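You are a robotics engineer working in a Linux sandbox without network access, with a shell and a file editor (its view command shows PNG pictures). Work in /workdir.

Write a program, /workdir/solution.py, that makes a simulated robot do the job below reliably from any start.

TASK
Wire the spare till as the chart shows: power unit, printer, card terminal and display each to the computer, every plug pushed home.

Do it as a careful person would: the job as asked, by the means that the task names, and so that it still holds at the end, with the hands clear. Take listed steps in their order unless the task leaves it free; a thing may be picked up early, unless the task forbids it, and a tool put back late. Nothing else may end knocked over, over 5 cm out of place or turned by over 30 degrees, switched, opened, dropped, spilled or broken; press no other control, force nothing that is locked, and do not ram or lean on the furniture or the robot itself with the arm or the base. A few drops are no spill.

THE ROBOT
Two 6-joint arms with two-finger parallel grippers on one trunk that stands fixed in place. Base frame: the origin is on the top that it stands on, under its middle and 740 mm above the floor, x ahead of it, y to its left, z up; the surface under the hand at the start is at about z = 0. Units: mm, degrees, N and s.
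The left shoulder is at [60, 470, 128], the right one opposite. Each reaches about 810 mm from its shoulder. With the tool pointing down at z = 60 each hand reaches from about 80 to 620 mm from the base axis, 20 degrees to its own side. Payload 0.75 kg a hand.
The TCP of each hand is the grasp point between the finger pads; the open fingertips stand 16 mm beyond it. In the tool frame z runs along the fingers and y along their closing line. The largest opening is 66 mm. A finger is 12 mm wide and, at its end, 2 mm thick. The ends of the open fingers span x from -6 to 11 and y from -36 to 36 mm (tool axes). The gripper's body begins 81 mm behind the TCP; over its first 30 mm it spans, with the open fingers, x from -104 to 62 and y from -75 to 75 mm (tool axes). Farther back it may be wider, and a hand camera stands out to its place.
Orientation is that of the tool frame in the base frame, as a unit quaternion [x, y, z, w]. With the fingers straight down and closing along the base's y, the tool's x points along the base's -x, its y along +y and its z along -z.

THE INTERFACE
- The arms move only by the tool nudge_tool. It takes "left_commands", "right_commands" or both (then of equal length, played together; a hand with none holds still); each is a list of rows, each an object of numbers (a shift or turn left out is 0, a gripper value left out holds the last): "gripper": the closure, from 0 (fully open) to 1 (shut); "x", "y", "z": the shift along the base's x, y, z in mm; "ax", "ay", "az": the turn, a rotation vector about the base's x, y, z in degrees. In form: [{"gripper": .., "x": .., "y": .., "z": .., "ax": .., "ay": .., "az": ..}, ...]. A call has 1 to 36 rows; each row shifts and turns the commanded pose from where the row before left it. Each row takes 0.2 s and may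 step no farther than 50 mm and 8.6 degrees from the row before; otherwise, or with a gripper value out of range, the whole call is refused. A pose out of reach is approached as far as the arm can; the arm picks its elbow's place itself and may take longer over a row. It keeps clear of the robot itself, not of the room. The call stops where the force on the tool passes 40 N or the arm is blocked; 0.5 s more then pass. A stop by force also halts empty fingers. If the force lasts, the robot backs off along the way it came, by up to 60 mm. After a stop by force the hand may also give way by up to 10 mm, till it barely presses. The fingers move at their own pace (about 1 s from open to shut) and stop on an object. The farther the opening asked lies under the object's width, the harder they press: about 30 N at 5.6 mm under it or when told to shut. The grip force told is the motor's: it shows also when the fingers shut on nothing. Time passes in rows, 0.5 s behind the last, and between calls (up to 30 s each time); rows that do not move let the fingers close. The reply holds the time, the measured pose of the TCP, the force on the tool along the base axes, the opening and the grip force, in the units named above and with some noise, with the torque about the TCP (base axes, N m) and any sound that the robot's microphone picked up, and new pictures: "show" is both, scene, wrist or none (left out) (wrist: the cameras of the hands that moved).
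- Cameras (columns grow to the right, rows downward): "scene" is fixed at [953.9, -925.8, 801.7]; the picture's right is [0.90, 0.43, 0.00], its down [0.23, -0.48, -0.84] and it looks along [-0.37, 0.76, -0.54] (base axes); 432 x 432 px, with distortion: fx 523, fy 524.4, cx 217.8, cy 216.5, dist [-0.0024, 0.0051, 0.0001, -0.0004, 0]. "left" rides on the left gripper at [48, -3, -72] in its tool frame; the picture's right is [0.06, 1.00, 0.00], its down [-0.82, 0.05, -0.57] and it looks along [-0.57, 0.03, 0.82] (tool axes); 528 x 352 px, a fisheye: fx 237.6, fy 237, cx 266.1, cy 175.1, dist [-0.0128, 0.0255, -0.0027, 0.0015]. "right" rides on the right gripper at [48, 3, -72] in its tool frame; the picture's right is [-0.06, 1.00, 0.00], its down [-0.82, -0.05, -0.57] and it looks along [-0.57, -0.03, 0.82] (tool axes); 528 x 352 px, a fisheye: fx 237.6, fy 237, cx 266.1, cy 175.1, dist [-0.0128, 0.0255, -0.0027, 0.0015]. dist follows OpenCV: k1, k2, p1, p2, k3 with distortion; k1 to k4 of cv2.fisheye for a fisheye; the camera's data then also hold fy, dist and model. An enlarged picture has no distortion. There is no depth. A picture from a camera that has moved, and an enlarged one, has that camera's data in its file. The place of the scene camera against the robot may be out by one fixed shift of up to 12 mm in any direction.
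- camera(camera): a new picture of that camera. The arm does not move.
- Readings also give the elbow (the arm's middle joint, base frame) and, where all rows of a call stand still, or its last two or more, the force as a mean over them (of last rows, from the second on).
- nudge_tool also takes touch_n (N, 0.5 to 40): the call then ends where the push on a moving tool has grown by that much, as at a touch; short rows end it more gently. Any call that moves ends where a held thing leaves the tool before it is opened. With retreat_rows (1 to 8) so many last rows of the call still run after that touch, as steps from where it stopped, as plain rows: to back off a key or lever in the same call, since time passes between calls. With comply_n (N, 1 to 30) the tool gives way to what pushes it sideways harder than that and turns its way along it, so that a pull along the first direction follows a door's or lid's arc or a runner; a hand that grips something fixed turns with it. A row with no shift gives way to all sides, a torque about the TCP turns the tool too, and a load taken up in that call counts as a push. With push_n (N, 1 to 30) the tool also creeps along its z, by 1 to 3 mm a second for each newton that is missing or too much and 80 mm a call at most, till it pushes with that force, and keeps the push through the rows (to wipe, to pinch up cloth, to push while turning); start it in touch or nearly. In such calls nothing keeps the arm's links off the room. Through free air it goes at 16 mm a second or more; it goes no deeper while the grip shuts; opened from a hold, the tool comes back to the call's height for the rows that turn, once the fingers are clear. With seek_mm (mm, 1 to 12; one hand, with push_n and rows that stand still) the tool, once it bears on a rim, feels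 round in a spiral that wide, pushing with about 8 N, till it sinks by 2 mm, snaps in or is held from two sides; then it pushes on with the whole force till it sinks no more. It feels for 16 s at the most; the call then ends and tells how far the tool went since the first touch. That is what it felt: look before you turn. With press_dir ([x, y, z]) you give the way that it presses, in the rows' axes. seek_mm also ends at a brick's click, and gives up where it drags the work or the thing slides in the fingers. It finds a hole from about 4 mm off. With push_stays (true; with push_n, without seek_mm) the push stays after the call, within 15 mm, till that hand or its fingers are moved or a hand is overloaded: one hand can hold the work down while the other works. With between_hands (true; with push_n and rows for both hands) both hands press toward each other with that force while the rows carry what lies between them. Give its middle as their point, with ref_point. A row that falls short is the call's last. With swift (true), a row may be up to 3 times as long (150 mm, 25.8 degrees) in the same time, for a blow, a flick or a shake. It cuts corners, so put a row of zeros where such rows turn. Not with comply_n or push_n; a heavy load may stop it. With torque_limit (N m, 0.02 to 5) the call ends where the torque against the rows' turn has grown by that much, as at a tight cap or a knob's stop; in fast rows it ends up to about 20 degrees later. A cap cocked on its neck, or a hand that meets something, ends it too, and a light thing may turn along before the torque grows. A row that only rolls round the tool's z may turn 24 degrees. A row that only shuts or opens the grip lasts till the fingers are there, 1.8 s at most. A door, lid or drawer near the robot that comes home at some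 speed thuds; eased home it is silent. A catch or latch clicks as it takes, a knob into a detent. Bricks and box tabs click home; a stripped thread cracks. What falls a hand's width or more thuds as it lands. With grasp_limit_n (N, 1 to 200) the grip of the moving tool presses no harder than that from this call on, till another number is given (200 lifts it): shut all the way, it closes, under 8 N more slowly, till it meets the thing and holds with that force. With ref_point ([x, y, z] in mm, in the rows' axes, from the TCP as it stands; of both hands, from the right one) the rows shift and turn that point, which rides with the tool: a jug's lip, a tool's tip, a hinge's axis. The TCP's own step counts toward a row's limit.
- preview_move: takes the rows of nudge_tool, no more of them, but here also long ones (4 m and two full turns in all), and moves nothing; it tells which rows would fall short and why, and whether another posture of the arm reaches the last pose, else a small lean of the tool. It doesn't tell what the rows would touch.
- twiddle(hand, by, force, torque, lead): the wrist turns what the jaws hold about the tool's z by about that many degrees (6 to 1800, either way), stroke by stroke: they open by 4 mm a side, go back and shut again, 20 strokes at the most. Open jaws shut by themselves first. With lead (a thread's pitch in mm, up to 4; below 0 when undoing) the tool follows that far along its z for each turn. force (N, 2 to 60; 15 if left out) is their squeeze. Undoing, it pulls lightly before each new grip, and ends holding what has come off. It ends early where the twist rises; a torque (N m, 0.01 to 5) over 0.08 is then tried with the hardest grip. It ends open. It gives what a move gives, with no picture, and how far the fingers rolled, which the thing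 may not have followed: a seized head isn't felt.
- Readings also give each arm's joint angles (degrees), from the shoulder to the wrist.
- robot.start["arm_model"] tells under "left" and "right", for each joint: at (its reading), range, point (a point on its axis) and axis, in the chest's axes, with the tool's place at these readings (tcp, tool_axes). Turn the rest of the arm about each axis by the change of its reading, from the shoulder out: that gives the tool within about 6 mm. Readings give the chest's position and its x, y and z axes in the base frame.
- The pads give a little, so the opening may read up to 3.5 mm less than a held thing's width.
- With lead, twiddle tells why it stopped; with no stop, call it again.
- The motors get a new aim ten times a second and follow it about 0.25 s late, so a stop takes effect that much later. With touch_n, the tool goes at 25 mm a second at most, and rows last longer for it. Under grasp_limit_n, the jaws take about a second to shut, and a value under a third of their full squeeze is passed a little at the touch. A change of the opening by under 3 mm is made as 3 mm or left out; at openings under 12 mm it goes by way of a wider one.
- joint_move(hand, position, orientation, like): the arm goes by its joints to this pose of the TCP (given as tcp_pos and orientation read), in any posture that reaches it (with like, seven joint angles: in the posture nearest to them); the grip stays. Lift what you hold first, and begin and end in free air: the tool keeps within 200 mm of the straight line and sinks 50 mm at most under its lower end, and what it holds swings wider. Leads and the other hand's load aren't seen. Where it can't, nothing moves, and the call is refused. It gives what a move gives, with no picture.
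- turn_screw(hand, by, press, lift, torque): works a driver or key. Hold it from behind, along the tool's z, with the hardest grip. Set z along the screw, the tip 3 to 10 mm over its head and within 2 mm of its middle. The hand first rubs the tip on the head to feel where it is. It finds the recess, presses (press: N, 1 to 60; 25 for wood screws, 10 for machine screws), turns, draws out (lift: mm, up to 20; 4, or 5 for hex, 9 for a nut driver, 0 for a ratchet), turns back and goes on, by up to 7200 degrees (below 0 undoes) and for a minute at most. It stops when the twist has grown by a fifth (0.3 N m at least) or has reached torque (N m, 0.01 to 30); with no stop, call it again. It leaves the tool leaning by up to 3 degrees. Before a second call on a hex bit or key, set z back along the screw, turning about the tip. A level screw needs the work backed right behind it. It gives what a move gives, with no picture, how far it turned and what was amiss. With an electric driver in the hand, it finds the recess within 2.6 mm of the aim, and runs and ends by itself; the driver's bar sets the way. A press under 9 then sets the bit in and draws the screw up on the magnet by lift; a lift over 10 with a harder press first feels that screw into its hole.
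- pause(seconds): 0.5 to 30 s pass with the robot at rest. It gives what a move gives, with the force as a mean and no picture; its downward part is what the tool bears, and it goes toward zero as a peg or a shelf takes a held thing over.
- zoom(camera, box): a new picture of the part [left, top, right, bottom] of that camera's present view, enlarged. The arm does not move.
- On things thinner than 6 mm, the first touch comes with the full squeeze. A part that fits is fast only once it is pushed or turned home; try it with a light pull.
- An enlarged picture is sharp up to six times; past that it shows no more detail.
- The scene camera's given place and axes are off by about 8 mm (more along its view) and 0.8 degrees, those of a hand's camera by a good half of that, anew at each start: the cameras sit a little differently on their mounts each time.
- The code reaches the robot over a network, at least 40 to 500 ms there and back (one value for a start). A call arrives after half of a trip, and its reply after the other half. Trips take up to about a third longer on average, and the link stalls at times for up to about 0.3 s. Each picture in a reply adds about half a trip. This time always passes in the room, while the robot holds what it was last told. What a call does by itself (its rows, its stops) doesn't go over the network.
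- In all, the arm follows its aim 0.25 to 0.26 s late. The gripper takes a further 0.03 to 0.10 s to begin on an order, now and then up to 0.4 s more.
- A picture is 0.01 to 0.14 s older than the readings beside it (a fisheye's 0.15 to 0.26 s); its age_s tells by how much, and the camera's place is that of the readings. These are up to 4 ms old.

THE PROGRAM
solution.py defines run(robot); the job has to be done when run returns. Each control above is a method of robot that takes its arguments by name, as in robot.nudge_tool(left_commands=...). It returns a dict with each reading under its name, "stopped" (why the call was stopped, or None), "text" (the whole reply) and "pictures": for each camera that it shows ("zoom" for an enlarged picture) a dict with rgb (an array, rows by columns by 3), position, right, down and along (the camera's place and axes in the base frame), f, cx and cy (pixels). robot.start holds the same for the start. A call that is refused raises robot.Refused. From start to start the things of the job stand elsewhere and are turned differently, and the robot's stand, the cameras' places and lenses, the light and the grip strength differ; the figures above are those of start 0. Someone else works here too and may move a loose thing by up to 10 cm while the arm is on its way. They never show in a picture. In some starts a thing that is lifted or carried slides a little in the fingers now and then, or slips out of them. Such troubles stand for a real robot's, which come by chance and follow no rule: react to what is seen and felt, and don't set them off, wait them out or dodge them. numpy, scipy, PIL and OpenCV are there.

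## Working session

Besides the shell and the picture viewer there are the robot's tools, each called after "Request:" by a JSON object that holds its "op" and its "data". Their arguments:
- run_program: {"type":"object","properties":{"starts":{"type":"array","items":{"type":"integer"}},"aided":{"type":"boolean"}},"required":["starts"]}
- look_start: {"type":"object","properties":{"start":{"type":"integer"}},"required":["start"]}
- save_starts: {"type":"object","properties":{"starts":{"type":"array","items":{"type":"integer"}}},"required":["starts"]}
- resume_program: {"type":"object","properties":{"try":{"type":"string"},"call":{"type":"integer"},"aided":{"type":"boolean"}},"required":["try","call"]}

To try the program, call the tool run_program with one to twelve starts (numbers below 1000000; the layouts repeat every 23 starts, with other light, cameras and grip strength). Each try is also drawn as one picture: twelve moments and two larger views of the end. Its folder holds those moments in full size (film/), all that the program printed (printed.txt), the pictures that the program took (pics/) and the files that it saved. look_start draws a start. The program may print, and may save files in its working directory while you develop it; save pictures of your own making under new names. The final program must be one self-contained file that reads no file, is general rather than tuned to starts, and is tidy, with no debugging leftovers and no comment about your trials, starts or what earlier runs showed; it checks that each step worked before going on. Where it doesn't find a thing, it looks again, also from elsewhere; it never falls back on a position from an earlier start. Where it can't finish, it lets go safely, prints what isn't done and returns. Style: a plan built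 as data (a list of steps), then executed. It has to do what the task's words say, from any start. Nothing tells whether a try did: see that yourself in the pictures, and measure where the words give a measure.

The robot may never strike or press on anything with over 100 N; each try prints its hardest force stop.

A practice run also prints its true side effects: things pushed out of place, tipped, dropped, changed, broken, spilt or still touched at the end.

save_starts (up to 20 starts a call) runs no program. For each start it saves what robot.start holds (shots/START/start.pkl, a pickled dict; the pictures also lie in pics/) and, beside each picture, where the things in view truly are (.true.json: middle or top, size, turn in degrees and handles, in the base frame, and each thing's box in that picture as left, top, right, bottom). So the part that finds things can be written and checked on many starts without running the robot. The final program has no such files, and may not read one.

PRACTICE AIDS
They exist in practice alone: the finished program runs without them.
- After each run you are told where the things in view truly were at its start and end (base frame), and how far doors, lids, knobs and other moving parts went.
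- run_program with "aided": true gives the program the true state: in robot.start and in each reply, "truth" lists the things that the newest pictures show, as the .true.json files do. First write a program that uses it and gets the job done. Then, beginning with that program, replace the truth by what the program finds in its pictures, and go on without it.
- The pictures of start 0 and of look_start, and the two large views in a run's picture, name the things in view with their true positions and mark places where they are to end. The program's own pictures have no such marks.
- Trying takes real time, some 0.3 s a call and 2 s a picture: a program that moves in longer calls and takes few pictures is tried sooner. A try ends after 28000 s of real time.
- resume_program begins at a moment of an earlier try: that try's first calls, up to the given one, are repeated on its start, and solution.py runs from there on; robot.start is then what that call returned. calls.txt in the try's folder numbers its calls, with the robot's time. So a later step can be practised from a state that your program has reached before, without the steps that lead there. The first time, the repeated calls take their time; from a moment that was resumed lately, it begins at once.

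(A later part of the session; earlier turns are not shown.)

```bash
        if len(places) < len(HOUSINGS):
            boxes.append((0.0, (0, 150, 420, 138)))
        return [(self.row @ shift(-(near + far) / 2, y), np.array([(far - near) / 2, half, top]))
                for y, (near, far, half, top) in boxes]

    def obstacles(self):
        boxes = self.housings() + [(shift(), np.array([42, 42, 60])), (shift(), np.array([25, 25, 900]))]
        boxes += [(self.seated_pose(s) @ shift(-5), BODY[s.colour] + [5, 0, 0]) for s in self.filled]
        if self.chart is not None:
            boxes.append((self.chart, np.array([8, CHART_HALF, CHART_TOP])))
        return boxes

    def note(self, arm, view, point, mark):
        reading = None if arm is None else arm.reading
        self.sightings.append(Sighting(arm, reading, apply(inverse(view.pose), point), mark))
        if isinstance(mark, Socket):
            self.along.setdefault(mark, apply(inverse(self.row), point)[1])

    def note_labels(self, arm, view, labels, slack):
        """Takes the labels on the row's line for those of the computer or of their colour's device."""
        for colour, points in labels.items():
            for device in ("computer", DEVICES[colour]):
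                socket = Socket(colour, device)
                local = apply(inverse(self.row), np.reshape(points, (-1, 3)))
                if socket in self.along:
                    misses = length(local[:, :2] - [0, self.along[socket]])
                else:
                    misses = np.where(np.abs(np.abs(local[:, 1]) - 290) < 160, np.abs(local[:, 0]), np.inf)
                if misses.min(initial=np.inf) < slack:
                    self.note(arm, view, points[misses.argmin()], socket)

    def scene_ray(self, point):
        return unit(apply(inverse(self.rig.scene_pose), point))

    def calibrate(self):
        """Fits the scene camera's error, both arms' joint offsets and the row to all sightings."""
        told, arms = camera_pose(self.rig.scene), self.rig.arms
        loose = [socket for socket in self.along if socket.device != "computer"]
        local = np.array([s.local for s in self.sightings])
        sight, distance = unit(local), length(local)

        def unpack(x):
            return (told @ twist(x[:6]), x[6:18].reshape(2, 6), self.first_row @ flat(x[18], x[19], 0, x[20]),
                    {**self.along, **dict(zip(loose, x[21:]))})

        def misses(x):
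            scene, offsets, row, along = unpack(x)
            cameras, marks = np.tile(scene, (len(local), 1, 1)), []
            for arm, its in zip(arms, offsets):
                own = [i for i, s in enumerate(self.sightings) if s.arm is arm]
                readings = np.reshape([self.sightings[i].reading for i in own], (-1, 6))
                cameras[own] = tool_at(arm.side, readings + its) @ arm.mount
            for s in self.sightings:
                if isinstance(s.mark, Socket):
                    marks.append(apply(row, [0, along[s.mark], SOCKET_Z + LABEL_UP]))
                else:
                    ray = scene[:3, :3] @ s.mark
                    marks.append(scene[:3, 3] + ray * (LYING_Z - scene[2, 3]) / ray[2])
            miss = apply(inverse(cameras), np.array(marks)[:, None])[:, 0] - local
            farther = np.sum(miss * sight, 1)
            return np.r_[(miss - farther[:, None] * sight).ravel(), farther / (1.2 + (distance / 110) ** 2)]

        x = np.r_[self.errors, [self.along[socket] for socket in loose]]
        spread = [12, 12, 18, .6, .6, .6] + 2 * [.85, .45, .55, 2.3, 1.1, 2.5] + [40, 40, 5] + len(loose) * [1e4]
        for scale in (8, 3, 1.2):
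            x = solve(misses, x, spread, scale, 1)
        self.errors = x[:21]
        self.rig.scene_pose, (arms[0].offsets, arms[1].offsets), self.row, self.along = unpack(x)

    def hide_devices(self, view, grow):
        solids = [apply(T, np.maximum(CORNERS * half, [-1e3, -1e3, 0])) for T, half in self.housings()]
        view.hidden |= view.cover([corners - 8 * self.row[:3, 0] for corners in solids])
        solids = [apply(self.socket_pose(socket), LABEL_OUTLINE[0]) for socket in self.along]
        solids += [apply(self.seated_pose(s) @ shift(-5), CORNERS * (BODY[s.colour] + [5, 0, 0])) for s in self.filled]
        view.hidden |= view.cover(solids, grow)

    def survey(self, colours):
        """Finds the cords, and the loose plugs of some colours, with the scene camera."""
        view = self.rig.scene_view(apply(self.row, lattice((0, 270), (-430, 430), (0, 40))))
        self.hide_devices(view, 5)
        for colour in COLOURS:
            points = view.at_height(np.argwhere(view.coloured(colour))[::3, ::-1], 3)
            self.cords[colour] = points[self.in_front(points)]
        for colour in colours:
            loose = 2 - sum(socket.colour == colour for socket in self.filled)
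            self.plugs[colour] = find_plugs(view, colour, self.in_front)[:loose]


E
sed -i 's/^ROUNDING, RELIEF, CHAMFER = 1.85, 10.0, 1.65/ROUNDING, RELIEF, CHAMFER, LYING_Z = 1.85, 10.0, 1.65, 6.0/' a_base.py
cat > e_grips.py <<'E'
# ------------------------------------------------------------------------------------ choosing grips

PAD = shift(3.5, 0, 12)  # the middle of what the fingertips grip, in the tool's frame
REAR = -9.0  # where a plug is gripped to be pushed in, from its middle
HOVER = 42.0

# How the hand stands to a plug. Roll and skew only serve to reach it: the jaws turn the plug as they shut.
Grip = namedtuple("Grip", "along heading lean roll skew")


def jaw_gap(colour, grip):
    return 2 * BODY[colour][1] + 13 + np.abs(grip.skew) / 3


def above_table(tool, gap, room=1.3):
    """The pose, raised as far as keeps the fingertips off the table."""
    lowest = apply(tool, finger_rings(gap)[:, 0].reshape(-1, 3))[..., 2].min(-1)
    return shift(z=np.maximum(room - lowest, 0)) @ tool


def gripping(colour, plug, grip):
    """The tool's pose to take a plug that lies on the table."""
    tool = plug @ shift(grip.along) @ turn(Z, grip.skew) @ turn(X, grip.roll) @ pointing_down(grip.heading, grip.lean)
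    return above_table(tool @ inverse(PAD), 2 * BODY[colour][1] + 10)


def hold_of(colour, grip):
    """The tool's pose in the frame of the plug, once the jaws have shut."""
    return shift(z=-LYING_Z) @ gripping(colour, shift(z=LYING_Z), grip._replace(roll=0, skew=0))


def tip_of(colour):
    return shift(BODY[colour][0] + TIP[colour][0])


def options(*choices):
    return np.array(list(product(*choices)), float).T


def shortfall(room, enough):
    """A cost that grows from 0 at enough room to 1 at none, and steeply beyond."""
    return np.maximum(1 - room / enough, 0) ** 2 + 10 * np.maximum(-room / enough, 0)


def best_entry(bench, arm, socket, hold):
    """How a held plug is best tilted about its tip to go in, what that costs, and the wrist's roll there."""
    pitch, roll = options(range(-6, 7), range(-20, 21, 5) if socket.colour == "red" else [0])
    tilts = turn(Y, pitch) @ turn(X, roll)
    outside, home = (bench.socket_pose(socket) @ shift(depth) @ tilts @ inverse(tip_of(socket.colour)) @ hold
                     for depth in (-1, TIP[socket.colour][0]))
    joints = joints_for(arm.side, home)
    room = arm_clearance(bench.obstacles(), arm.side, joints, 2 * BODY[socket.colour][1])
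    cost = (shortfall(room, 6) + shortfall(arm.reach_room(outside), 8) + shortfall(arm.joint_room(joints) - 1, 6)
            + (pitch / 3) ** 2 + np.abs(roll) / 50)
    return cost.min(), tilts[cost.argmin()], joints[cost.argmin(), 5]


class Router:
    """Finds the next move that brings a plug nearer to a socket. Costs count in extra moves."""

    def __init__(self, bench, socket, chance):
        self.bench, self.socket, self.colour, self.chance = bench, socket, socket.colour, chance
        self.boxes = bench.obstacles()
        entries = []
        for arm, lean in product(bench.rig.arms, range(-20, 13, 2)):
            cost, _, roll = best_entry(bench, arm, socket, hold_of(self.colour, Grip(REAR, 0, lean, 0, 0)))
            entries.append((cost + abs(lean) / 100, arm, lean, roll))
        least, self.arm, self.lean, self.roll = min(entries, key=lambda entry: entry[0])
        if least > 4:
            raise Trouble("neither hand reaches the socket")
        self.leans = {lean: cost - least for cost, arm, lean, _ in entries if arm is self.arm and cost < least + 0.5}
        self.spots, self.ready = self.find_spots()

    def strain(self, arm, tool, spare=0):
        """Joint angles for a pose near the table, and the cost of being close to the arm's limits there."""
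        joints = joints_for(arm.side, tool)
        reach = arm.reach_room(shift(z=15) @ tool) - spare
        return joints, 0.5 * (shortfall(reach, 8) + shortfall(arm.joint_room(joints) - 1, 6))

    def crowding(self, arm, joints):
        return 0.5 * shortfall(arm_clearance(self.boxes, arm.side, joints, 2 * BODY[self.colour][1] + 14) - 1, 8)

    def find_spots(self):
        """Places on the table that the socket's arm reaches, and which of them it can plug in from."""
        x, y, yaw = options((60, 78, 98, 120, 150), range(-400, 401, 16), range(0, 360, 15))
        spots = self.bench.row @ flat(x, y, LYING_Z, yaw)

        def reached(grip, spare):
            joints, cost = self.strain(self.arm, gripping(self.colour, spots, grip), spare)
            good = (cost < 0.2) & (np.abs(joints[:, 5]) < 152)
            good[good] = self.crowding(self.arm, joints[good]) < 0.05
            return good, joints[:, 5]

        ready, roll = reached(Grip(REAR, 0, self.lean, 0, 0), 0)
        ready &= np.abs(roll - self.roll) < 140
        shared = np.any([reached(Grip(0, heading, lean, 0, 0), 0)[0] for heading in (0, 180) for lean in (-36, 0, 36)], 0)
        free = clearance(self.boxes, apply(spots, [[-30, 0, 0], [0, 0, 0], [28, 0, 0]])) > 25
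        keep = (ready | shared) & free
        return spots[keep], ready[keep]

    def spot_costs(self, plug):
        bench, spots = self.bench, self.spots
        own = bench.cords[self.colour]
        clutter = [points for colour, points in bench.cords.items() if colour != self.colour]
        clutter += [apply(bench.socket_pose(s), lattice(range(-130, 0, 5), [0], [0])) for s in bench.filled]
        cost = np.zeros(len(spots))
        for points, weight in ((np.concatenate(clutter), 1), (own[length(own - plug[:3, 3]) > 40], 0.15)):
            distance = cKDTree(points[:, :2]).query(apply(spots, lattice((-26, REAR, 6, 22), [0], [0]))[..., :2])[0]
            cost += weight * np.maximum(1 - distance / [20, 30, 22, 18], 0) ** 2 @ [0.6, 2.5, 1, 0.5]
        goal = bench.socket_pose(self.socket) @ shift(-70)
        for T, weight in ((plug, 1.3), (goal, 1)):
            cost += weight * (length(spots[:, :2, 3] - T[:2, 3]) / 500 + np.abs(wrap(yaw_of(spots) - yaw_of(T))) / 200)
        for socket in bench.filled:
            if socket.colour == self.colour:
                span = length(apply(spots, [[-45, 0, 0]])[:, 0] - apply(bench.seated_pose(socket), [-45, 0, 0]))
                cost += shortfall(350 - span, 80)
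        return cost + self.chance(len(spots))

    def set_downs(self, arm, hold, wrist_roll, spot_costs):
        """The best pose in which to let go of a held plug, with its cost."""
        useful = self.ready | (arm is not self.arm)
        rolls = np.array([0, -12, 12, -24, 24])
        tools = above_table(self.spots[useful][:, None] @ turn(X, rolls) @ hold, 2 * BODY[self.colour][1] + 10, 2)
        joints, cost = self.strain(arm, tools)
        cost += (spot_costs + ~self.ready)[useful][:, None] + (rolls / 40) ** 2
        cost += shortfall(170 - np.abs(joints[..., 5] - wrist_roll), 20)
        best = np.argsort(cost, axis=None)[:120]
        cost = cost.ravel()[best] + self.crowding(arm, joints.reshape(-1, 6)[best])
        return cost.min(), tools.reshape(-1, 4, 4)[best[cost.argmin()]]

    def best_grip(self, arm, plug, along, heading, lean):
        roll, skew = options((0, -5, 5, -10, 10), (0, -9, 9, -18, 18))
        joints, cost = self.strain(arm, gripping(self.colour, plug, Grip(along, heading, lean, roll, skew)))
        cost += self.crowding(arm, joints) + 0.3 * (roll / 10) ** 2 + 0.25 * (skew / 18) ** 2
        i = cost.argmin()
        return cost[i] + self.chance(1)[0], Grip(along, heading, lean, roll[i], skew[i]), joints[i, 5]

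    def moves(self, plug):
        """The ways to take a plug, each as cost, arm and grip."""
        for lean, extra in self.leans.items():
            cost, grip, roll = self.best_grip(self.arm, plug, REAR, 0, lean)
            if cost < 1.5 and abs(roll - self.roll) < 190:
                yield cost + extra, self.arm, grip
        spot_costs = self.spot_costs(plug)
        for arm, heading, lean in product(self.bench.rig.arms, (0, 180), (-37, -25, -12, 0, 12, 25, 37)):
            cost, grip, roll = self.best_grip(arm, plug, -2, heading, lean)
            if cost < 1.5:
                onward = self.set_downs(arm, hold_of(self.colour, grip), roll, spot_costs)[0]
                if onward < 8:
                    yield 1 + cost + onward + 0.25 * (lean / 37) ** 2, arm, grip

    def crosses(self, plug, other):
        """Whether the lead would cross itself with this plug in the socket and the other in its mate."""
        mate, = (s for s in self.bench.along if s.colour == self.colour and s != self.socket)
        other_is_left = apply(inverse(plug), other[:3, 3])[1] > 0
        return other_is_left != (self.bench.along[mate] < self.bench.along[self.socket])

    def next_move(self):
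        plugs = self.bench.plugs[self.colour]
        moves = [(cost + 0.7 * any(self.crosses(plug, other) for other in plugs if other is not plug), arm, plug, grip)
                 for plug in plugs for cost, arm, grip in self.moves(plug)]
        return min(moves, key=lambda move: move[0])[1:] if moves else None


E
cat > f_job.py <<'E'
# -------------------------------------------------------------------------------------------- skills

CHART_ASIDE = flat(122, 0, 0, 0)  # between the shoulders, where it leaves both arms the most room


class Fitter:
    """Does the steps of the plan."""

    def __init__(self, robot):
        self.rig = Rig(robot)
        self.bench = Bench(self.rig)
        self.chart_home = None
        self.dice = np.random.default_rng(0)

    # Getting about

    def travel(self, arm, tool, pace=28):
        """Goes up as far as needed, across, and down to a pose. The other arm makes way first."""
        for other in self.rig.arms:
            if other is not arm and length(tool[:3, 3] - tool_at(arm.side, arm.rest)[:3, 3]) > 1:
                self.park(other)
        boxes, ends = self.bench.obstacles(), np.array([arm.pose, tool])
        ways = []
        for level in min(ends[:, 2, 3]) + np.r_[0:260:15]:
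            up, over = joints_for(arm.side, shift(z=np.maximum(level - ends[:, 2, 3], 0)) @ ends)
            room = arm_clearance(boxes, arm.side, np.r_[[up], arm.course(up, over, 12)], arm.gap).min()
            ways.append((min(room, 16) - level / 200, up, over))
            if room > 16:
                break
        _, up, over = max(ways, key=lambda way: way[0])
        here = arm.joints
        for stop in (up, over, joints_for(arm.side, tool)):
            if np.abs(stop - here).max() > 0.3:
                self.rig.follow({arm: arm.course(arm.joints, stop, pace)}, 0)
                self.rig.fix_aim(arm)
            here = stop

    def park(self, *arms):
        for arm in arms:
            if np.abs(arm.joints - arm.rest).max() > 12:
                self.travel(arm, tool_at(arm.side, arm.rest), 36)

    def vantage(self, arm, target):
        """Takes the hand to a place in front of the row from which its camera sees a point."""
        x, y, z, lean = options((100, 130, 160), range(-480, 481, 20), (105, 135), (0, -15, -30))
        places = apply(self.bench.row, np.stack([x, y, z], 1))
        sight = target - places
        heading, far = np.degrees(np.arctan2(sight[:, 1], sight[:, 0])), length(sight[:, :2])
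        tools = shift(*places.T) @ pointing_down(heading, lean)
        joints = joints_for(arm.side, tools)
        cost = (shortfall(arm.reach_room(tools), 15) + shortfall(arm.joint_room(joints) - 4, 8)
                + shortfall(arm_clearance(self.bench.obstacles(), arm.side, joints, FULL_GAP) - 15, 30)
                + np.abs(far - 120) / 200 + np.abs(lean) / 150)
        self.travel(arm, tools[cost.argmin()])
        self.rig.play({arm: [arm.aim]})

    # Finding things

    def find_row(self):
        rig, bench = self.rig, self.bench
        for arm in rig.arms:
            rig.fix_aim(arm)
        rig.follow({arm: np.linspace(arm.joints, arm.rest, 17)[1:] for arm in rig.arms})
        view = rig.scene_view(lattice((-80, 680), (-520, 520), (0, 330)))
        labels = {colour: find_labels(view, colour) for colour in COLOURS}
        row, members = find_series(labels, SOCKET_PITCH, 9)
        if row is None:
            raise Trouble("the computer's sockets are not in sight")
        bench.row = bench.first_row = row
        bench.note_labels(None, view, labels, 20)
        bench.calibrate()
        self.find_chart(view)
        bench.hide_devices(view, 5)
        rays = {c: [bench.scene_ray(plug[:3, 3]) for plug in find_plugs(view, c, bench.in_front)[:2]] for c in COLOURS}
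        for arm in rig.arms:
            self.calibrate_arm(arm, rays)
            view.pose, view.hidden[:] = rig.scene_pose, 0
            self.find_chart(view)
        self.park(*rig.arms)

    def calibrate_arm(self, arm, rays):
        rig, bench = self.rig, self.bench
        side = np.sign(apply(inverse(bench.row), shoulder(arm.side))[1])
        for number, target in enumerate(([0, 250 * side, 50], [0, 60 * side, 50], [130, 30 * side, 0])):
            self.vantage(arm, apply(bench.row, target))
            if number == 0:
                shots = []
                for gap in (FULL_GAP, 13, 36):
                    rig.open([arm], gap)
                    shots.append((rig.hand_view(arm, FINGER_BOX), arm.gap))
                arm.mount = fit_mount(arm.mount, shots)
            view = rig.hand_view(arm, WIDE_BOX)
            bench.note_labels(arm, view, {c: find_labels(view, c, yaw_of(bench.row) + 180) for c in COLOURS}, 60)
            bench.calibrate()
            view.pose = arm.pose @ arm.mount
            bench.hide_devices(view, 8)
            for colour in COLOURS:
                for plug, ray in product(find_plugs(view, colour, bench.in_front), rays[colour]):
                    if length(np.cross(apply(inverse(rig.scene_pose), plug[:3, 3]), ray)) < 12:
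                        bench.note(arm, view, fit_plug(view, colour, plug, (8, 8, 8, 2, 2, 5))[0][:3, 3], ray)
            bench.calibrate()

    def find_chart(self, view=None):
        if view is None:
            view = self.rig.scene_view(apply(self.bench.chart, lattice((-110, 110), (-290, 290), (290, 330))))
        chart, members = find_series({colour: find_tags(view, colour) for colour in COLOURS}, TAG_PITCH, 12)
        if len(members) >= 3:
            self.bench.chart = chart @ shift(-3)
        return len(members) >= 3

    # The chart

    def set_chart_aside(self):
        bench = self.bench
        if bench.chart is None:
            return
        middle = apply(bench.row, [25, 0, 0])[0]
        rooms = [[arm_clearance([(chart, np.array([8, CHART_HALF, CHART_TOP]))], side,
                                joints_for(side, shift(middle, -20 * sign, 50) @ pointing_down(0)), 0)
                  for side, sign in SIDES.items()] for chart in (bench.chart, CHART_ASIDE)]
        if min(rooms[0]) < min(10, *rooms[1]):
            self.chart_home = self.carry_chart(CHART_ASIDE)

    def put_chart_back(self):
        if self.chart_home is not None:
            self.carry_chart(self.chart_home)

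    def chart_grip(self, arm, places):
        """A grip on the chart's top edge that the arm reaches at all these places."""
        y, lean = options(range(110, 191, 20), range(0, 66, 5))
        sign = SIDES[arm.side]
        grips = shift(0, sign * y, CHART_TOP - 8 - lean / 6) @ pointing_down(-90 * sign, -lean)
        tools = np.array([shift(z=z) @ place @ grips for place in places for z in (0, 50)])
        wrists = length(wrist_of(arm.side, tools)[..., :2])
        cost = (shortfall(arm.reach_room(tools), 30) + shortfall(arm.joint_room(joints_for(arm.side, tools)), 12)
                + shortfall(wrists - 60, 80)).max(0) + np.abs(y - 160) / 200 + np.abs(lean - 30) / 200
        return grips[cost.argmin()]

    def carry_chart(self, goal):
        """Lifts the chart a little with both hands and stands it at the goal. Tells where it stood."""
        rig, bench = self.rig, self.bench
        self.park(*rig.arms)
        self.find_chart()
        start = bench.chart
        grips = {arm: self.chart_grip(arm, (start, goal)) for arm in rig.arms}

        def move(a, b, pace):
            step = step_between(a, b)
            t = np.linspace(0, 1, int(max(length(step[:3]), 3 * abs(step[5])) / pace) + 2)[1:]
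            places = shift(*np.outer(step[:3], t)) @ a @ turn(Z, step[5] * t)
            rig.follow({arm: joints_for(arm.side, places @ grip) for arm, grip in grips.items()})

        def swing(postures):
            rig.follow({arm: np.linspace(arm.joints, posture, 15)[1:] for arm, posture in postures.items()})

        clear, lifted = shift(z=50), shift(z=16)
        rig.open(rig.arms, FULL_GAP)
        above = {arm: joints_for(arm.side, clear @ start @ grip) for arm, grip in grips.items()}
        swing({arm: np.r_[arm.rest[0], joints[1:]] for arm, joints in above.items()})
        swing(above)
        move(clear @ start, start, 8)
        rig.open(rig.arms, 0)
        move(start, lifted @ start, 4)
        move(lifted @ start, lifted @ goal, 10)
        move(lifted @ goal, goal, 3)
        rig.open(rig.arms, FULL_GAP)
        move(goal, clear @ goal, 10)
        swing({arm: np.r_[arm.rest[0], arm.joints[1:]] for arm in rig.arms})
        swing({arm: arm.rest for arm in rig.arms})
        bench.chart = goal
        self.find_chart()
        return start

    # Plugs

    def pick(self, arm, colour, plug, grip):
        """Takes a plug off the table, guided by the hand's camera. Gives the tool's pose in the plug's frame."""
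        rig, bench = self.rig, self.bench
        rig.open([arm], jaw_gap(colour, grip))
        self.travel(arm, shift(z=HOVER) @ gripping(colour, plug, grip))
        rig.play({arm: [arm.aim]}, 0)
        view = rig.hand_view(arm, arm.box_round(plug[:3, 3], 65))
        bench.hide_devices(view, 12)
        near = find_plugs(view, colour, lambda points: length(points - plug[:3, 3]) < 30)
        if not near or abs(wrap(yaw_of(near[0]) - yaw_of(plug))) > 25:
            raise Trouble("the plug is not where it was seen")
        seen = refine_plug(view, colour, near[0], (5, 5, 5, 4, 4, 4))[0]
        ray = bench.scene_ray(plug[:3, 3])
        bench.note(arm, view, seen[:3, 3], ray)
        plug = flat(*seen[:3, 3], yaw_of(seen))

        def target():
            lying = flat(*plug[:2, 3], LYING_Z, yaw_of(plug))
            return shift(z=plug[2, 3] - LYING_Z) @ gripping(colour, lying, grip)

        rig.glide(arm, shift(z=15) @ target())
        view = rig.hand_view(arm, arm.box_round(plug[:3, 3], 36))
        seen, share, _ = refine_plug(view, colour, seen, (4, 4, 4, 3, 3, 3))
        if share < 0.4:
            raise Trouble("the plug is not between the fingers")
        plug = flat(*seen[:3, 3], yaw_of(seen))
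        rig.settle(arm, target(), PAD, (1, 1.5, 1, 3, 2, 3))
        rig.open([arm], 0)
        if abs(arm.gap + 1.3 - 2 * BODY[colour][1]) > 1.6:
            raise Trouble(f"the jaws shut to {arm.gap} mm, which is not the plug's width")
        hold = hold_of(colour, grip)
        rig.glide(arm, shift(z=HOVER) @ arm.pose)
        return self.see_hold(arm, colour, hold, (5, 1, 4, 1, 8, 1))

    def see_hold(self, arm, colour, hold, spread):
        plug = arm.pose @ inverse(hold)
        view = self.rig.hand_view(arm, arm.box_round(apply(plug, [2, 0, 0]), 30))
        plug, share, _ = refine_plug(view, colour, plug, spread)
        if share < 0.4 or arm.gap < 8:
            raise Trouble("the plug is not in the fingers")
        return inverse(plug) @ arm.pose

    def set_down(self, arm, colour, tool):
        self.travel(arm, shift(z=HOVER) @ tool, 16)
        self.rig.glide(arm, shift(z=1) @ tool, 8)
        self.release(arm)

    def release(self, arm):
        self.rig.open([arm], arm.gap + 12)
        self.rig.glide(arm, shift(z=HOVER) @ arm.pose)

    def see_socket(self, arm, socket, pose, hold, search, spread):
        view = self.rig.hand_view(arm, arm.box_round(apply(pose, [0, 0, 10]), 26 + search))
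        view.hidden |= view.cover([apply(arm.pose @ inverse(hold), corners) for corners in
                                   (CORNERS * BODY[socket.colour], plug_solids(socket.colour)[2][0])], 5)
        pose, share = fit_socket(view, socket.colour, pose, search, spread)
        if share < 0.45:
            raise Trouble("the socket cannot be made out")
        self.bench.note(arm, view, apply(pose, [0, 0, LABEL_UP]), socket)
        return pose

    def plug_in(self, arm, socket, hold):
        rig, bench, colour = self.rig, self.bench, socket.colour
        pose, deep = bench.socket_pose(socket), TIP[colour][0]

        def tool(depth):
            pitches = turn(Y, np.arange(0, 15, 0.25))
            tools = pose @ shift(depth) @ pitches @ best_entry(bench, arm, socket, hold)[1] @ inverse(tip())
            return tools[np.minimum(arm.reach_room(tools), 1.5).argmax()]

        def tip():
            return inverse(hold) @ tip_of(colour)

        self.travel(arm, shift(z=15) @ tool(-24), 16)
        for depth, search, spread in ((-22, 12, (8, 8, 8, 1, 1, 1)), (-16, 4, (3, 3, 3, .7, .7, .7)), (-8, 3, (2, 2, 2, .3, .3, .3))):
            rig.settle(arm, tool(depth), tip(), (3, 1.5, 1.5, 2, 2, 2))
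            if depth < -15:
                hold = self.see_hold(arm, colour, hold, (2, .5, 2, .5, 4, .5))
            pose = self.see_socket(arm, socket, pose, hold, search, spread)
        rig.settle(arm, tool(-3), tip(), (1.5, .4, .4, 1, 1, 1))
        force, rig.sounds = 0, ""
        depth = (inverse(pose) @ arm.pose @ tip())[0, 3]
        for _ in range(30):
            goal = tool(depth + 1.5) if depth < 3 else shift(*pose[:3, 0] * 1.0) @ arm.pose
            stopped = rig.press(arm, goal, tip(), force * pose[:3, 0])
            before, depth = depth, (inverse(pose) @ arm.pose @ tip())[0, 3]
            DBG("push", force, untwist(inverse(pose) @ arm.pose @ tip()), rig.sounds, stopped)
            if stopped or force >= 30 or (depth < 2 and force >= 12):
                break
            if depth - before < 0.6:
                force += 2 if depth < 3 else 4
        rig.press(arm, arm.pose, tip(), np.zeros(3))
        rig.hand_view(arm, arm.box_round(apply(pose, [-5, 0, 10]), 34))
        if depth < deep - 4:
            rig.glide(arm, tool(-20), 4)
            raise Trouble("the plug did not go in")
        bench.filled.add(socket)
        self.release(arm)

    def let_go(self):
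        """Lays down whatever a hand holds, and lifts the hand clear."""
        for arm in self.rig.arms:
            if arm.pose[2, 3] < 150:
                if arm.squeeze > 5 and arm.gap > 2:
                    self.rig.glide(arm, above_table(shift(z=-200) @ arm.pose, arm.gap + 12, 4), 8)
                self.release(arm)

    def connect(self, socket):
        bench, colour, troubles = self.bench, socket.colour, 0
        for _ in range(8):
            try:
                self.park(*self.rig.arms)
                bench.calibrate()
                bench.survey([colour])
                router = Router(bench, socket, lambda count: 0.2 * min(troubles, 3) * self.dice.random(count))
                move = router.next_move()
                if move is None:
                    raise Trouble("no plug within reach")
                arm, plug, grip = move
                hold = self.pick(arm, colour, plug, grip)
                cost, _, roll = best_entry(bench, arm, socket, hold)
                if grip.heading == 0 and grip.along == REAR and cost < 4 and abs(roll - arm.joints[5]) < 200:
                    return self.plug_in(arm, socket, hold)
                self.set_down(arm, colour, router.set_downs(arm, hold, arm.joints[5], router.spot_costs(plug))[1])
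            except Trouble as trouble:
                print(f"{colour} lead, {socket.device}: {trouble}")
                troubles += 1
                self.let_go()
                if troubles > 2:
                    break
        raise Trouble("the plug is not in")


# ---------------------------------------------------------------------------------------------- plan

def make_plan():
    """The steps, each as what it achieves, a skill and its arguments."""
    return [("find the devices", Fitter.find_row, ()),
            ("stand the chart clear of the arms", Fitter.set_chart_aside, ()),
            *[(f"plug the {colour} lead into the {device}", Fitter.connect, (Socket(colour, device),))
              for colour in COLOURS for device in ("computer", DEVICES[colour])],
            ("put the chart back", Fitter.put_chart_back, ())]


def run(robot):
    fitter = Fitter(robot)
    for purpose, skill, arguments in make_plan():
        try:
            skill(fitter, *arguments)
        except Trouble as trouble:
            print(f"Not done: {purpose} ({trouble})")
    fitter.park(*fitter.rig.arms)
E
cd ..
cat > dbg.py <<'E'
"""dev wrapper: logging, checkpoints"""
import sys,os,pickle,time,traceback,glob,json,numpy as np,cv2
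import main as M
np.set_printoptions(precision=1,suppress=True,linewidth=200)
class Proxy:
    def __init__(s,robot,n=0): s._r=robot; s.start=robot.start; s.Refused=robot.Refused; s.n=n; s.last=robot.start; s.truth=None
    def __getattr__(s,name):
        f=getattr(s._r,name)
        def g(**k):
            try: r=f(**k)
            except s.Refused as e: log('REFUSED',name,str(e)[:200]); raise
            s.n+=1
            if 'clock' in r: s.last=r
            if r.get('truth') and r.get('pictures'): s.truth=r['truth']
            if r.get('stopped') or r.get('heard'): log('  !',r.get('stopped') or '',r.get('heard',''))
            return r
        return g
P=None; F=None; OUT=None; LAG=[]; STEP=0
def fmt(a):
    if isinstance(a,np.ndarray) and a.shape==(4,4): return str(np.r_[a[:3,3],M.Rotation.from_matrix(a[:3,:3]).as_euler('xyz',degrees=True)])
    if isinstance(a,M.Arm): return a.side
    if isinstance(a,(float,np.floating)): return '%.2f'%a
    if isinstance(a,(list,tuple)): return '('+' '.join(map(fmt,a))+')'
    return str(a)
def log(*a):
    OUT.write('%d t%.0f '%(P.n,P.last.get('clock',0))+' '.join(' '.join(map(fmt,a)).split())+'\n'); OUT.flush()
M.DBG=log; M.print=lambda *a:log('PRINT',*a)
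def hook(obj,name,before=None,after=None):
    f=getattr(obj,name)
    def g(*a,**k):
        if before: before(*a,**k)
        r=f(*a,**k)
        if after: after(r,*a,**k)
        return r
    g.__name__=name; setattr(obj,name,g)
def saveview(v,name):
    cv2.imwrite(f'w{P.n:04d}_{name}.jpg',np.clip(v.img,0,255).astype(np.uint8)[...,::-1],[cv2.IMWRITE_JPEG_QUALITY,96,cv2.IMWRITE_JPEG_SAMPLING_FACTOR,cv2.IMWRITE_JPEG_SAMPLING_FACTOR_444])
    VIEWS[P.n]=dict(name=name,focal=v.focal,centre=v.centre,pose=v.pose,jpg=open(f'w{P.n:04d}_{name}.jpg','rb').read(),hidden=cv2.imencode('.png',v.hidden)[1]); os.remove(f'w{P.n:04d}_{name}.jpg')
VIEWS={}; CK={}
def checkpoint(what,*args):
    r=F.rig.robot; F.rig.robot=None
    CK[P.n]=pickle.dumps((F,STEP,what,args)); F.rig.robot=r; log('CK',what)
def truth(c):
    return [np.r_[t['centre'],M.wrap(t['yaw']+90),t.get('tilt',0)] for t in (P.truth or []) if t['name']==c+' plug']
def holdfmt(h):
    p=M.apply(h,M.PAD[:3,3]); return np.r_[p,np.degrees(np.arctan2(-h[0,2],-h[2,2])),np.degrees(h[1,2]),np.degrees(h[1,0])]
def note(kind):
    def after(r,view,*a,**k):
        if P.n in VIEWS: VIEWS[P.n].setdefault('fits',[]).append((kind,a,r))
    return after
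hook(M.Rig,'hand_view',after=lambda v,rig,arm,box:(saveview(v,arm.side),VIEWS[P.n].update(tool=arm.pose,gap=arm.gap)))
hook(M.Rig,'scene_view',after=lambda v,*a:saveview(v,'scene'))
hook(M.Rig,'follow',before=lambda rig,c,*a:LAG.append({arm.side:[arm.reading] for arm in c}),after=lambda r,rig,c,*a:[LAG[-1][arm.side].extend([arm.reading,arm.aim,np.array(c[arm])[-2:]-arm.offsets,arm.aim_known,P.n]) for arm in c])
hook(M,'refine_plug',after=note('plug')); hook(M,'fit_socket',after=note('socket'))
exec(open('/workdir/dev/hooks.py').read())
def run(robot,resume=None,steps=None,only=False):
    global P,F,OUT,STEP
    OUT=open('log.txt','w'); P=Proxy(robot); t0=time.time(); c0=time.process_time(); plan=M.make_plan(); first=0
    try:
        if resume:
            d,n=resume; F,STEP,what,args=pickle.loads(pickle.load(open(glob.glob(f'/workdir/runs/{d}/data.pkl')[0],'rb'))['ck'][n]); P.n=n; F.rig.robot=P; first=STEP
            if what!='step':
                try: getattr(F,what)(*args); first+=1
                except M.Trouble as t: log('PRINT trouble',t); F.let_go()
        else: F=M.Fitter(P)
        for STEP in range(first,0 if only else steps or len(plan)):
            purpose,skill,args=plan[STEP][:3]; log('== STEP',STEP,purpose); checkpoint('step')
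            try: skill(F,*args)
            except M.Trouble as t: log('PRINT Not done',purpose,t); print('ND',STEP,t)
        if not only: F.park(*F.rig.arms); F.rig.scene_view(M.apply(F.bench.row,M.lattice((0,270),(-430,430),(0,40))))
    except Exception: log(traceback.format_exc()); print(traceback.format_exc()[-300:])
    log('END real %.0f cpu %.0f'%(time.time()-t0,time.process_time()-c0))
    pickle.dump(dict(views=VIEWS,ck=CK,lag=LAG),open('data.pkl','wb'))
E
cat > hooks.py <<'E'
hook(M,'refine_plug',after=lambda r,*a:log('  plugfit',r))
hook(M,'fit_socket',after=lambda r,*a:log('  socketfit',r))
hook(M,'fit_mount',after=lambda r,m,s:log('  mount',M.untwist(M.inverse(m)@r)))
hook(M.Bench,'calibrate',after=lambda r,b:log('  cal',len(b.sightings),b.errors[:18],np.r_[b.row[:2,3],M.yaw_of(b.row)],np.array([y for s,y in b.along.items() if s.device!='computer'])))
hook(M.Bench,'survey',after=lambda r,b,cs:log('  survey',[[np.r_[p[:2,3],M.yaw_of(p)] for p in b.plugs[c]] for c in cs]))
hook(M.Fitter,'find_chart',after=lambda r,f,*a:log('  chart',r,f.bench.chart))
hook(M.Fitter,'pick',before=lambda f,arm,c,p,g:log('PICK',arm,c,np.r_[p[:2,3],M.yaw_of(p)],np.array(g)))
hook(M.Fitter,'see_hold',after=lambda r,f,arm,c,*a:log('  hold',holdfmt(r),'gap',arm.gap,truth(c)))
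hook(M.Fitter,'set_down',before=lambda f,arm,c,t:log('PUT',arm,t))
hook(M.Fitter,'plug_in',before=lambda f,arm,s,h:(log('PLUG',arm,s),checkpoint('plug_in',arm,s,h)))
hook(M.Fitter,'release',before=lambda f,arm:log('  release',[truth(c) for c in M.COLOURS if 2<=STEP<10 and c==M.COLOURS[STEP//2-1]]))
E
cat > mk.sh <<'E'
#!/bin/bash
# usage: mk.sh 'steps=4' | mk.sh "resume=('020_start0',123),only=True"
cd /workdir/dev; cat src/*.py > main.py; python -c "import main" || exit 1
cat > /workdir/solution.py <<F
import sys; sys.path.insert(0,'/workdir/dev')
import dbg
def run(robot): dbg.run(robot,$1)
F
E
chmod +x mk.sh; ./mk.sh steps=4
```

```text
(no output)
```

Request:
{"op": "run_program", "data": {"starts": [0], "aided": true}}

```text
start 0: the program ran to its end; ended at 377 s after 272 calls; force stops 1, the hardest at 40 N; side effects: none; picture: runs/020_start0/film.png
truly, at the start (base frame, mm): red lead middle [473.0, 280.0, 3.0]; red plug middle [504.0, 152.0, 6.0], turned -177.0 degrees; red plug middle [456.0, 149.0, 6.0], turned -177.0 degrees; blue lead middle [555.0, 243.0, 3.0]; blue plug middle [614.0, 124.0, 6.0], turned -164.0 degrees; blue plug middle [567.0, 111.0, 6.0], turned -164.0 degrees; yellow lead middle [526.0, -241.0, 3.0]; yellow plug middle [531.0, -108.0, 6.0], turned 8.0 degrees; yellow plug middle [484.0, -114.0, 6.0], turned 8.0 degrees; green lead middle [575.0, -120.0, 3.0]; green plug middle [563.0, 11.0, 6.0], turned 13.0 degrees; green plug middle [517.0, 0.0, 6.0], turned 13.0 degrees; wiring chart middle [169.0, -50.0, 210.0], turned 86.0 degrees
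truly, at the end (base frame, mm): red lead middle [602.0, -55.0, 10.0]; red plug middle [440.0, -78.0, 36.0], turned 90.0 degrees; red plug middle [551.0, 72.0, 6.0], turned 55.0 degrees; blue lead middle [561.0, 223.0, 3.0]; blue plug middle [589.0, 89.0, 6.0], turned -175.0 degrees; blue plug middle [568.0, 102.0, 6.0], turned -162.0 degrees; yellow lead middle [526.0, -241.0, 3.0]; yellow plug middle [531.0, -108.0, 6.0], turned 8.0 degrees; yellow plug middle [484.0, -114.0, 6.0], turned 8.0 degrees; green lead middle [577.0, -129.0, 3.0]; green plug middle [570.0, -3.0, 6.0], turned 12.0 degrees; green plug middle [518.0, -4.0, 6.0], turned 13.0 degrees
ND 3 stopped in row 4 (left hand): the force on the tool passed its limit at 40 N (the readings are from after the stop); the commanded pose is now the measured one
```

```bash
cd /workdir; cut -c1-220 runs/020*/log.txt
```

```text
0 t0 == STEP 0 find the devices
0 t0 CK step
17 t6 cal 6 [ 0. -0.6 -2.1 0.1 0. -0. 0. 0. 0. 0. 0. 0. 0. 0. 0. 0. 0. 0. ] [416.2 -3.9 0.5] [-310. -194.8 180.3]
17 t6 chart False None
25 t24 mount [ 2.4 4.3 13.5 0.3 -0.1 0.4]
26 t24 cal 7 [ 3. 0.7 -3.8 0.1 0.2 -0. -0.1 0.1 0.1 -0. 0.1 0.1 0. 0. 0. 0. 0. 0. ] [425.3 -4.5 0.3] [-309.4 -194.5 180. 304.2]
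26 t24 cal 7 [ 3. 0.7 -3.8 0.1 0.2 -0. -0.1 0.1 0.1 -0. 0.1 0.1 0. 0. 0. 0. 0. 0. ] [425.3 -4.5 0.3] [-309.4 -194.5 180. 304.2]
29 t28 cal 10 [ 3.9 0.6 -2.7 0.1 0.2 -0.1 -0.3 0.2 0.1 -1.5 -0.4 0.6 0. 0. 0. 0. 0. 0. ] [425.5 -2.9 0.4] [-309.6 -194.7 180.2 295.8]
29 t28 cal 15 [ 3.2 6.5 8.8 0.4 0.4 -0.2 -0. -0. -0. -0.6 -0.7 1.6 0. 0. 0. 0. 0. 0. ] [428.1 1.3 0.5] [-308.5 -194. 180.8 297.3]
32 t32 cal 15 [ 3.2 6.5 8.8 0.4 0.4 -0.2 -0. -0. -0. -0.6 -0.7 1.6 0. 0. 0. 0. 0. 0. ] [428.1 1.3 0.5] [-308.5 -194. 180.8 297.3]
32 t32 cal 22 [ 3.9 12.8 1.1 0.6 0.5 -0. 0.2 0. -0.1 -1.1 -1.6 1.4 0. 0. 0. 0. 0. 0. ] [431.6 -2.2 0.3] [-308.8 -193.8 182.9 298.7]
32 t32 chart False None
41 t50 mount [-0.3 4. 0.1 0.2 -0.2 0.4]
42 t50 cal 23 [ 0. 12.5 -1.2 0.6 0.5 0. -0. 0. -0. -1.2 -1.5 1.2 0. -0.1 -0.2 1.8 -0.5 1.8] [429.1 -4.4 0.2] [-308.8 -193.9 182.9 298.6]
42 t50 cal 23 [ 0. 12.5 -1.2 0.6 0.5 0. -0. 0. -0. -1.2 -1.5 1.2 0. -0.1 -0.2 1.8 -0.5 1.8] [429.1 -4.4 0.2] [-308.8 -193.9 182.9 298.6]
45 t54 cal 26 [ 2.8 12.3 0.3 0.6 0.5 -0. 0.4 0. -0.1 -1.2 -1.5 1.6 -0.7 -0.1 -0.2 2.9 -0.8 1.9] [431.3 -1. 0.2] [-309.3 -194.5 183.1 298.6]
45 t54 cal 27 [ 0.8 10.4 6.2 0.6 0.6 0.1 0.3 0. -0. -1.3 -1.3 1.7 -1.1 -0.1 -0.2 3.3 -0.4 1.8] [429.9 -0.8 0.2] [-307.4 -193.8 182.6 298.1]
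48 t58 cal 27 [ 0.8 10.4 6.2 0.6 0.6 0.1 0.3 0. -0. -1.3 -1.3 1.7 -1.1 -0.1 -0.2 3.3 -0.4 1.8] [429.9 -0.8 0.2] [-307.4 -193.8 182.6 298.1]
48 t58 cal 33 [-1.2 8.6 5.6 0.5 0.6 -0. 0.3 0. 0. -1.4 -1.2 1.7 -1.4 -0.1 -0.2 3.5 -0.2 1.7] [429.1 -0.8 0.1] [-307.5 -193.8 182.6 298.2]
48 t58 chart False None
49 t64 == STEP 1 stand the chart clear of the arms
49 t64 CK step
49 t64 == STEP 2 plug the red lead into the computer
49 t64 CK step
49 t64 cal 33 [-1.2 8.6 5.6 0.5 0.6 -0. 0.3 0. 0. -1.4 -1.2 1.7 -1.4 -0.1 -0.2 3.5 -0.2 1.7] [429.1 -0.8 0.1] [-307.5 -193.8 182.6 298.2]
56 t64 survey (([505.8 155.4 -86. ] [458.2 152. -86.1]))
56 t64 PICK left red [505.8 155.4 -86. ] [ -2. 0. -25. -5. 0.]
60 t77 plugfit ([508. 149.6 5.1 -0.7 -1.4 -86.4] 0.94 0.94)
62 t79 plugfit ([508.3 150.2 5.8 -1.3 -0.3 -86.4] 0.94 0.94)
68 t86 plugfit ([506.6 151.7 35.6 -6.5 0.8 -87.3] 0.97 0.63)
68 t86 hold [ -1.9 -0. 1.2 -25.1 0.1 0. ] gap 15.00 ([502. 153. 36. -88. 89.] [456. 149. 6. -87. 90.])
68 t86 PUT left [488.1 -29. 20.1 179.9 25.1 105.1]
70 t91 release (([502. 153. 36. -88. 89.] [456. 149. 6. -87. 90.]))
74 t102 cal 34 [-0.8 7.6 5.4 0.4 0.6 0. 0.1 -0.1 0.2 -1.2 -1.8 1.4 -1.6 -0.1 -0.3 3.5 -0.1 1.6] [430.3 -2.6 0. ] [-307. -193.7 181.4 298.6]
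81 t102 survey (([ 489.2 -26.5 -104.6] [ 439.8 129.2 -111.1]))
81 t102 PICK right red [ 489.2 -26.5 -104.6] [ -2. 180. -12. 0. 0.]
85 t116 plugfit ([ 491.5 -28.7 4.5 -0.2 0.1 -106.3] 0.84 0.84)
87 t117 plugfit ([ 491.2 -28.3 5. 0.5 0.1 -106.3] 0.88 0.88)
91 t122 plugfit ([ 493.1 -28. 41. 0.5 -0.2 -106.1] 0.90 0.57)
91 t122 hold [-1.8 -0.1 -0.4 12. -0.6 -0.1] gap 15.00 ([ 488. -27. 42. -106. 90.] [ 438. 127. 6. -117. 90.])
91 t122 PUT right [492.2 -68.5 19.6 179.3 12. 134.9]
93 t128 release (([ 488. -27. 42. -106. 90.] [ 438. 127. 6. -117. 90.]))
96 t136 cal 35 [-0.7 6.3 7.3 0.3 0.6 -0. 0.2 -0.1 0.2 -1.2 -1.8 1.5 -1.3 -0.1 -0.3 3.1 -0.2 1.9] [430.9 -2. 0.1] [-306.7 -193.7 180.9 298.5]
103 t136 survey (([ 485.2 -62. -175.8] [ 451.5 121. -165.1]))
103 t136 PICK right red [ 485.2 -62. -175.8] [-9. 0. 2. 0. 0.]
108 t155 plugfit ([ 486.1 -63.8 5.4 -0.2 2.5 -176.4] 0.89 0.89)
110 t157 plugfit ([ 485.5 -63.5 5.5 -0.9 2. -176.5] 0.96 0.96)
114 t162 plugfit ([ 485.3 -63.5 46.1 -0. 2.7 -176.3] 0.95 0.65)
114 t162 hold [-9.1 0.1 -2.2 -0.9 -0. -0.1] gap 15.00 ([ 482. -65. 47. -176. 89.] [ 447. 120. 6. -166. 90.])
114 t162 PLUG right (red computer)
114 t162 CK plug_in
121 t169 plugfit ([478.7 -81.2 35.4 -0.3 -1.4 180. ] 0.89 0.60)
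121 t169 hold [-9.3 0.1 -1.7 0.5 0. -0. ] gap 15.00 ([ 475. -82. 36. -180. 91.] [ 447. 120. 6. -166. 90.])
122 t169 socketfit ([ 430.5 -76.8 35.9 0.6 0.9 -179.7] 0.90)
128 t175 plugfit ([ 472. -75.5 39.5 0.8 1.3 -179.6] 0.87 0.59)
128 t175 hold [-9.2 0. -2. -0. -0.2 0. ] gap 15.00 ([ 468. -77. 40. -180. 89.] [ 447. 120. 6. -166. 90.])
129 t175 socketfit ([ 429.3 -76.7 34.9 0.6 2.2 -179.7] 0.88)
132 t178 socketfit ([ 428.8 -76.4 34.7 0.7 2.5 -179.7] 0.92)
138 t185 push 0 [ 0.7 0.6 -0.9 0.3 -0.2 -0.3] None
139 t186 push 0 [ 0.7 0.1 -0.9 0. 0.2 -0.3] None
140 t187 push 2 [ 1.3 0.3 -0.7 0.1 0.2 -0.3] None
141 t188 push 4 [ 2.3 0.4 -0.7 0.1 -0.1 -0.3] None
142 t189 push 4 [ 2.3 0.4 -0.7 0.1 -0.1 -0.3] None
143 t190 push 6 [ 2.5 0.4 -0.9 -0.1 -0. -0.3] None
144 t192 push 8 [ 3.3 0.2 -0.8 -0.1 -0.2 -0.5] None
145 t193 push 8 [ 3.4 0.1 -0.8 -0.3 -0.1 -0.5] None
146 t194 push 12 [ 4. 0. -0.9 -0.5 -0.2 -0.6] None
147 t195 push 12 [ 4.3 0. -0.8 -0.5 -0.3 -0.8] None
148 t196 push 16 [ 5. 0.2 -1.2 -0.9 -0.4 -1.2] None
149 t197 ! snap
149 t197 push 16 [ 8. -0.1 -0.7 -1.2 -0.9 -1.3] snap None
150 t198 push 16 [ 8.7 -0.1 -0.7 -1.6 -1. -1.3] snap None
151 t199 push 16 [ 8.6 -0.1 -0.8 -2. -0.9 -1.3] snap None
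152 t200 push 20 [ 8.5 -0.2 -0.9 -2.3 -0.8 -1.5] snap None
153 t202 ! stopped in row 2 (right hand): the arm was blocked; the commanded pose is now the measured one
153 t202 push 24 [ 9.4 -0.2 0.1 -2.7 -0.9 -1.2] snap stopped in row 2 (right hand): the arm was blocked; the commanded pose is now the measured one
155 t203 release (([440. -78. 36. 179. 90.] [ 447. 121. 6. -166. 90.]))
157 t206 == STEP 3 plug the red lead into the power unit
157 t206 CK step
160 t216 cal 39 [-3.5 6.1 -1.1 0.3 0.8 0.1 0.3 -0.1 0.2 -1.1 -1.9 1.9 -1.6 -0.2 -0.2 3.4 -0.2 1.9] [430.7 -0.7 -0.2] [-309.3 -195. 181.4 298.6]
167 t216 survey (([ 452.1 122.1 -165.1]))
167 t216 PICK left red [ 452.1 122.1 -165.1] [ -2. 180. 12. 0. -9.]
172 t230 plugfit ([ 452.5 118.6 4.6 1.8 1.2 -165.9] 0.83 0.83)
174 t232 plugfit ([ 452.8 119. 5.3 1.1 0.3 -166. ] 0.85 0.85)
181 t240 plugfit ([ 453. 118.3 34.8 0.1 0.8 -175.9] 0.94 0.64)
181 t240 hold [ -2.8 0. -0.2 -13.7 -1.1 0.6] gap 15.00 ([ 440. -78. 36. -180. 91.] [ 448. 120. 36. -176. 90.])
181 t240 PUT left [ 529.3 56.2 20.4 -168.9 -13.5 -107.4]
183 t245 release (([ 440. -78. 36. -180. 91.] [ 448. 120. 36. -176. 90.]))
186 t253 cal 40 [-2.7 2.3 -2.7 0.2 0.7 -0.1 0.3 -0.2 0.2 -1.1 -1.9 1.8 -1.6 -0.2 -0.2 3.3 -0.2 1.8] [430.6 -1. -0.1] [-309.6 -195.2 181. 299. ]
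193 t253 survey (([508.9 46.3 177.3]))
193 t253 PICK left red [508.9 46.3 177.3] [ -2. 180. 0. 10. 9.]
197 t268 plugfit ([510. 42.9 5.6 2.2 -1.2 177.3] 0.83 0.83)
199 t270 plugfit ([510. 43.2 5.8 4.4 -1.4 177.3] 0.81 0.81)
207 t279 plugfit ([ 497.2 57.4 27.2 7.3 -0.6 -173.6] 0.89 0.63)
207 t279 hold [-7.7 0. -1.2 -1.2 0.6 -0.6] gap 15.00 ([ 440. -78. 36. -180. 91.] [ 491. 59. 28. -174. 91.])
207 t279 PUT left [ 529.4 58.6 20.8 -167.4 -1.1 -105.9]
209 t284 release (([ 440. -78. 36. -180. 91.] [ 491. 59. 28. -174. 91.]))
212 t293 cal 41 [-2.7 2. -4.8 0.2 0.8 -0.1 0.4 -0.1 0.1 -1.2 -1.8 1.8 -1.6 -0.2 -0.2 3.3 -0.2 1.8] [431. -1.3 -0. ] [-310.1 -195.6 181.2 299.4]
219 t293 survey (([ 518.8 44.4 -179.2]))
219 t293 PICK left red [ 518.8 44.4 -179.2] [-2. 0. 12. 0. 0.]
224 t313 plugfit ([ 519.7 41.6 5. -0.6 1.1 -179.6] 0.83 0.83)
226 t315 plugfit ([ 519.2 42. 4.4 -0.3 0.3 -179.5] 0.92 0.92)
234 t324 plugfit ([ 502.7 53.9 25.3 -1.1 -1.9 -179.2] 0.88 0.64)
234 t324 hold [-9.1 0. 3.5 12. -1. 0.6] gap 15.00 ([ 440. -78. 36. -180. 91.] [ 497. 55. 26. -180. 92.])
234 t324 PUT left [549.3 52.9 22.4 156.7 -11.2 49.3]
236 t328 release (([ 440. -78. 36. -180. 91.] [ 497. 55. 26. -180. 92.]))
240 t340 cal 42 [-2.3 2.1 -6.9 0.2 0.7 -0.2 0.4 -0.1 0.1 -1.2 -1.8 1.8 -1.7 -0.2 -0.2 3.3 -0.3 1.7] [431.4 -1.6 0. ] [-310.6 -195.9 181.5 299.7]
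247 t340 survey (([541.1 46.2 171.9]))
247 t340 PICK left red [541.1 46.2 171.9] [ -2. 180. -25. 0. 0.]
251 t355 plugfit ([543.2 43.5 3.3 6.3 2.5 173.1] 0.59 0.56)
253 t357 plugfit ([546.7 43.6 4.9 8.6 2.8 172.5] 0.66 0.49)
259 t365 PRINT red lead, power unit: the jaws shut to 4.0 mm, which is not the plug's width
260 t366 release (([ 440. -78. 36. -180. 91.] [539. 44. 6. 172. 90.]))
262 t368 ! stopped in row 4 (left hand): the force on the tool passed its limit at 40 N (the readings are from after the stop); the commanded pose is now the measured one
262 t368 PRINT Not done plug the red lead into the power unit stopped in row 4 (left hand): the force on the tool passed its limit at 40 N (the readings are from after the stop); the commanded pose is now the measured on
272 t376 END real 375 cpu 41
```

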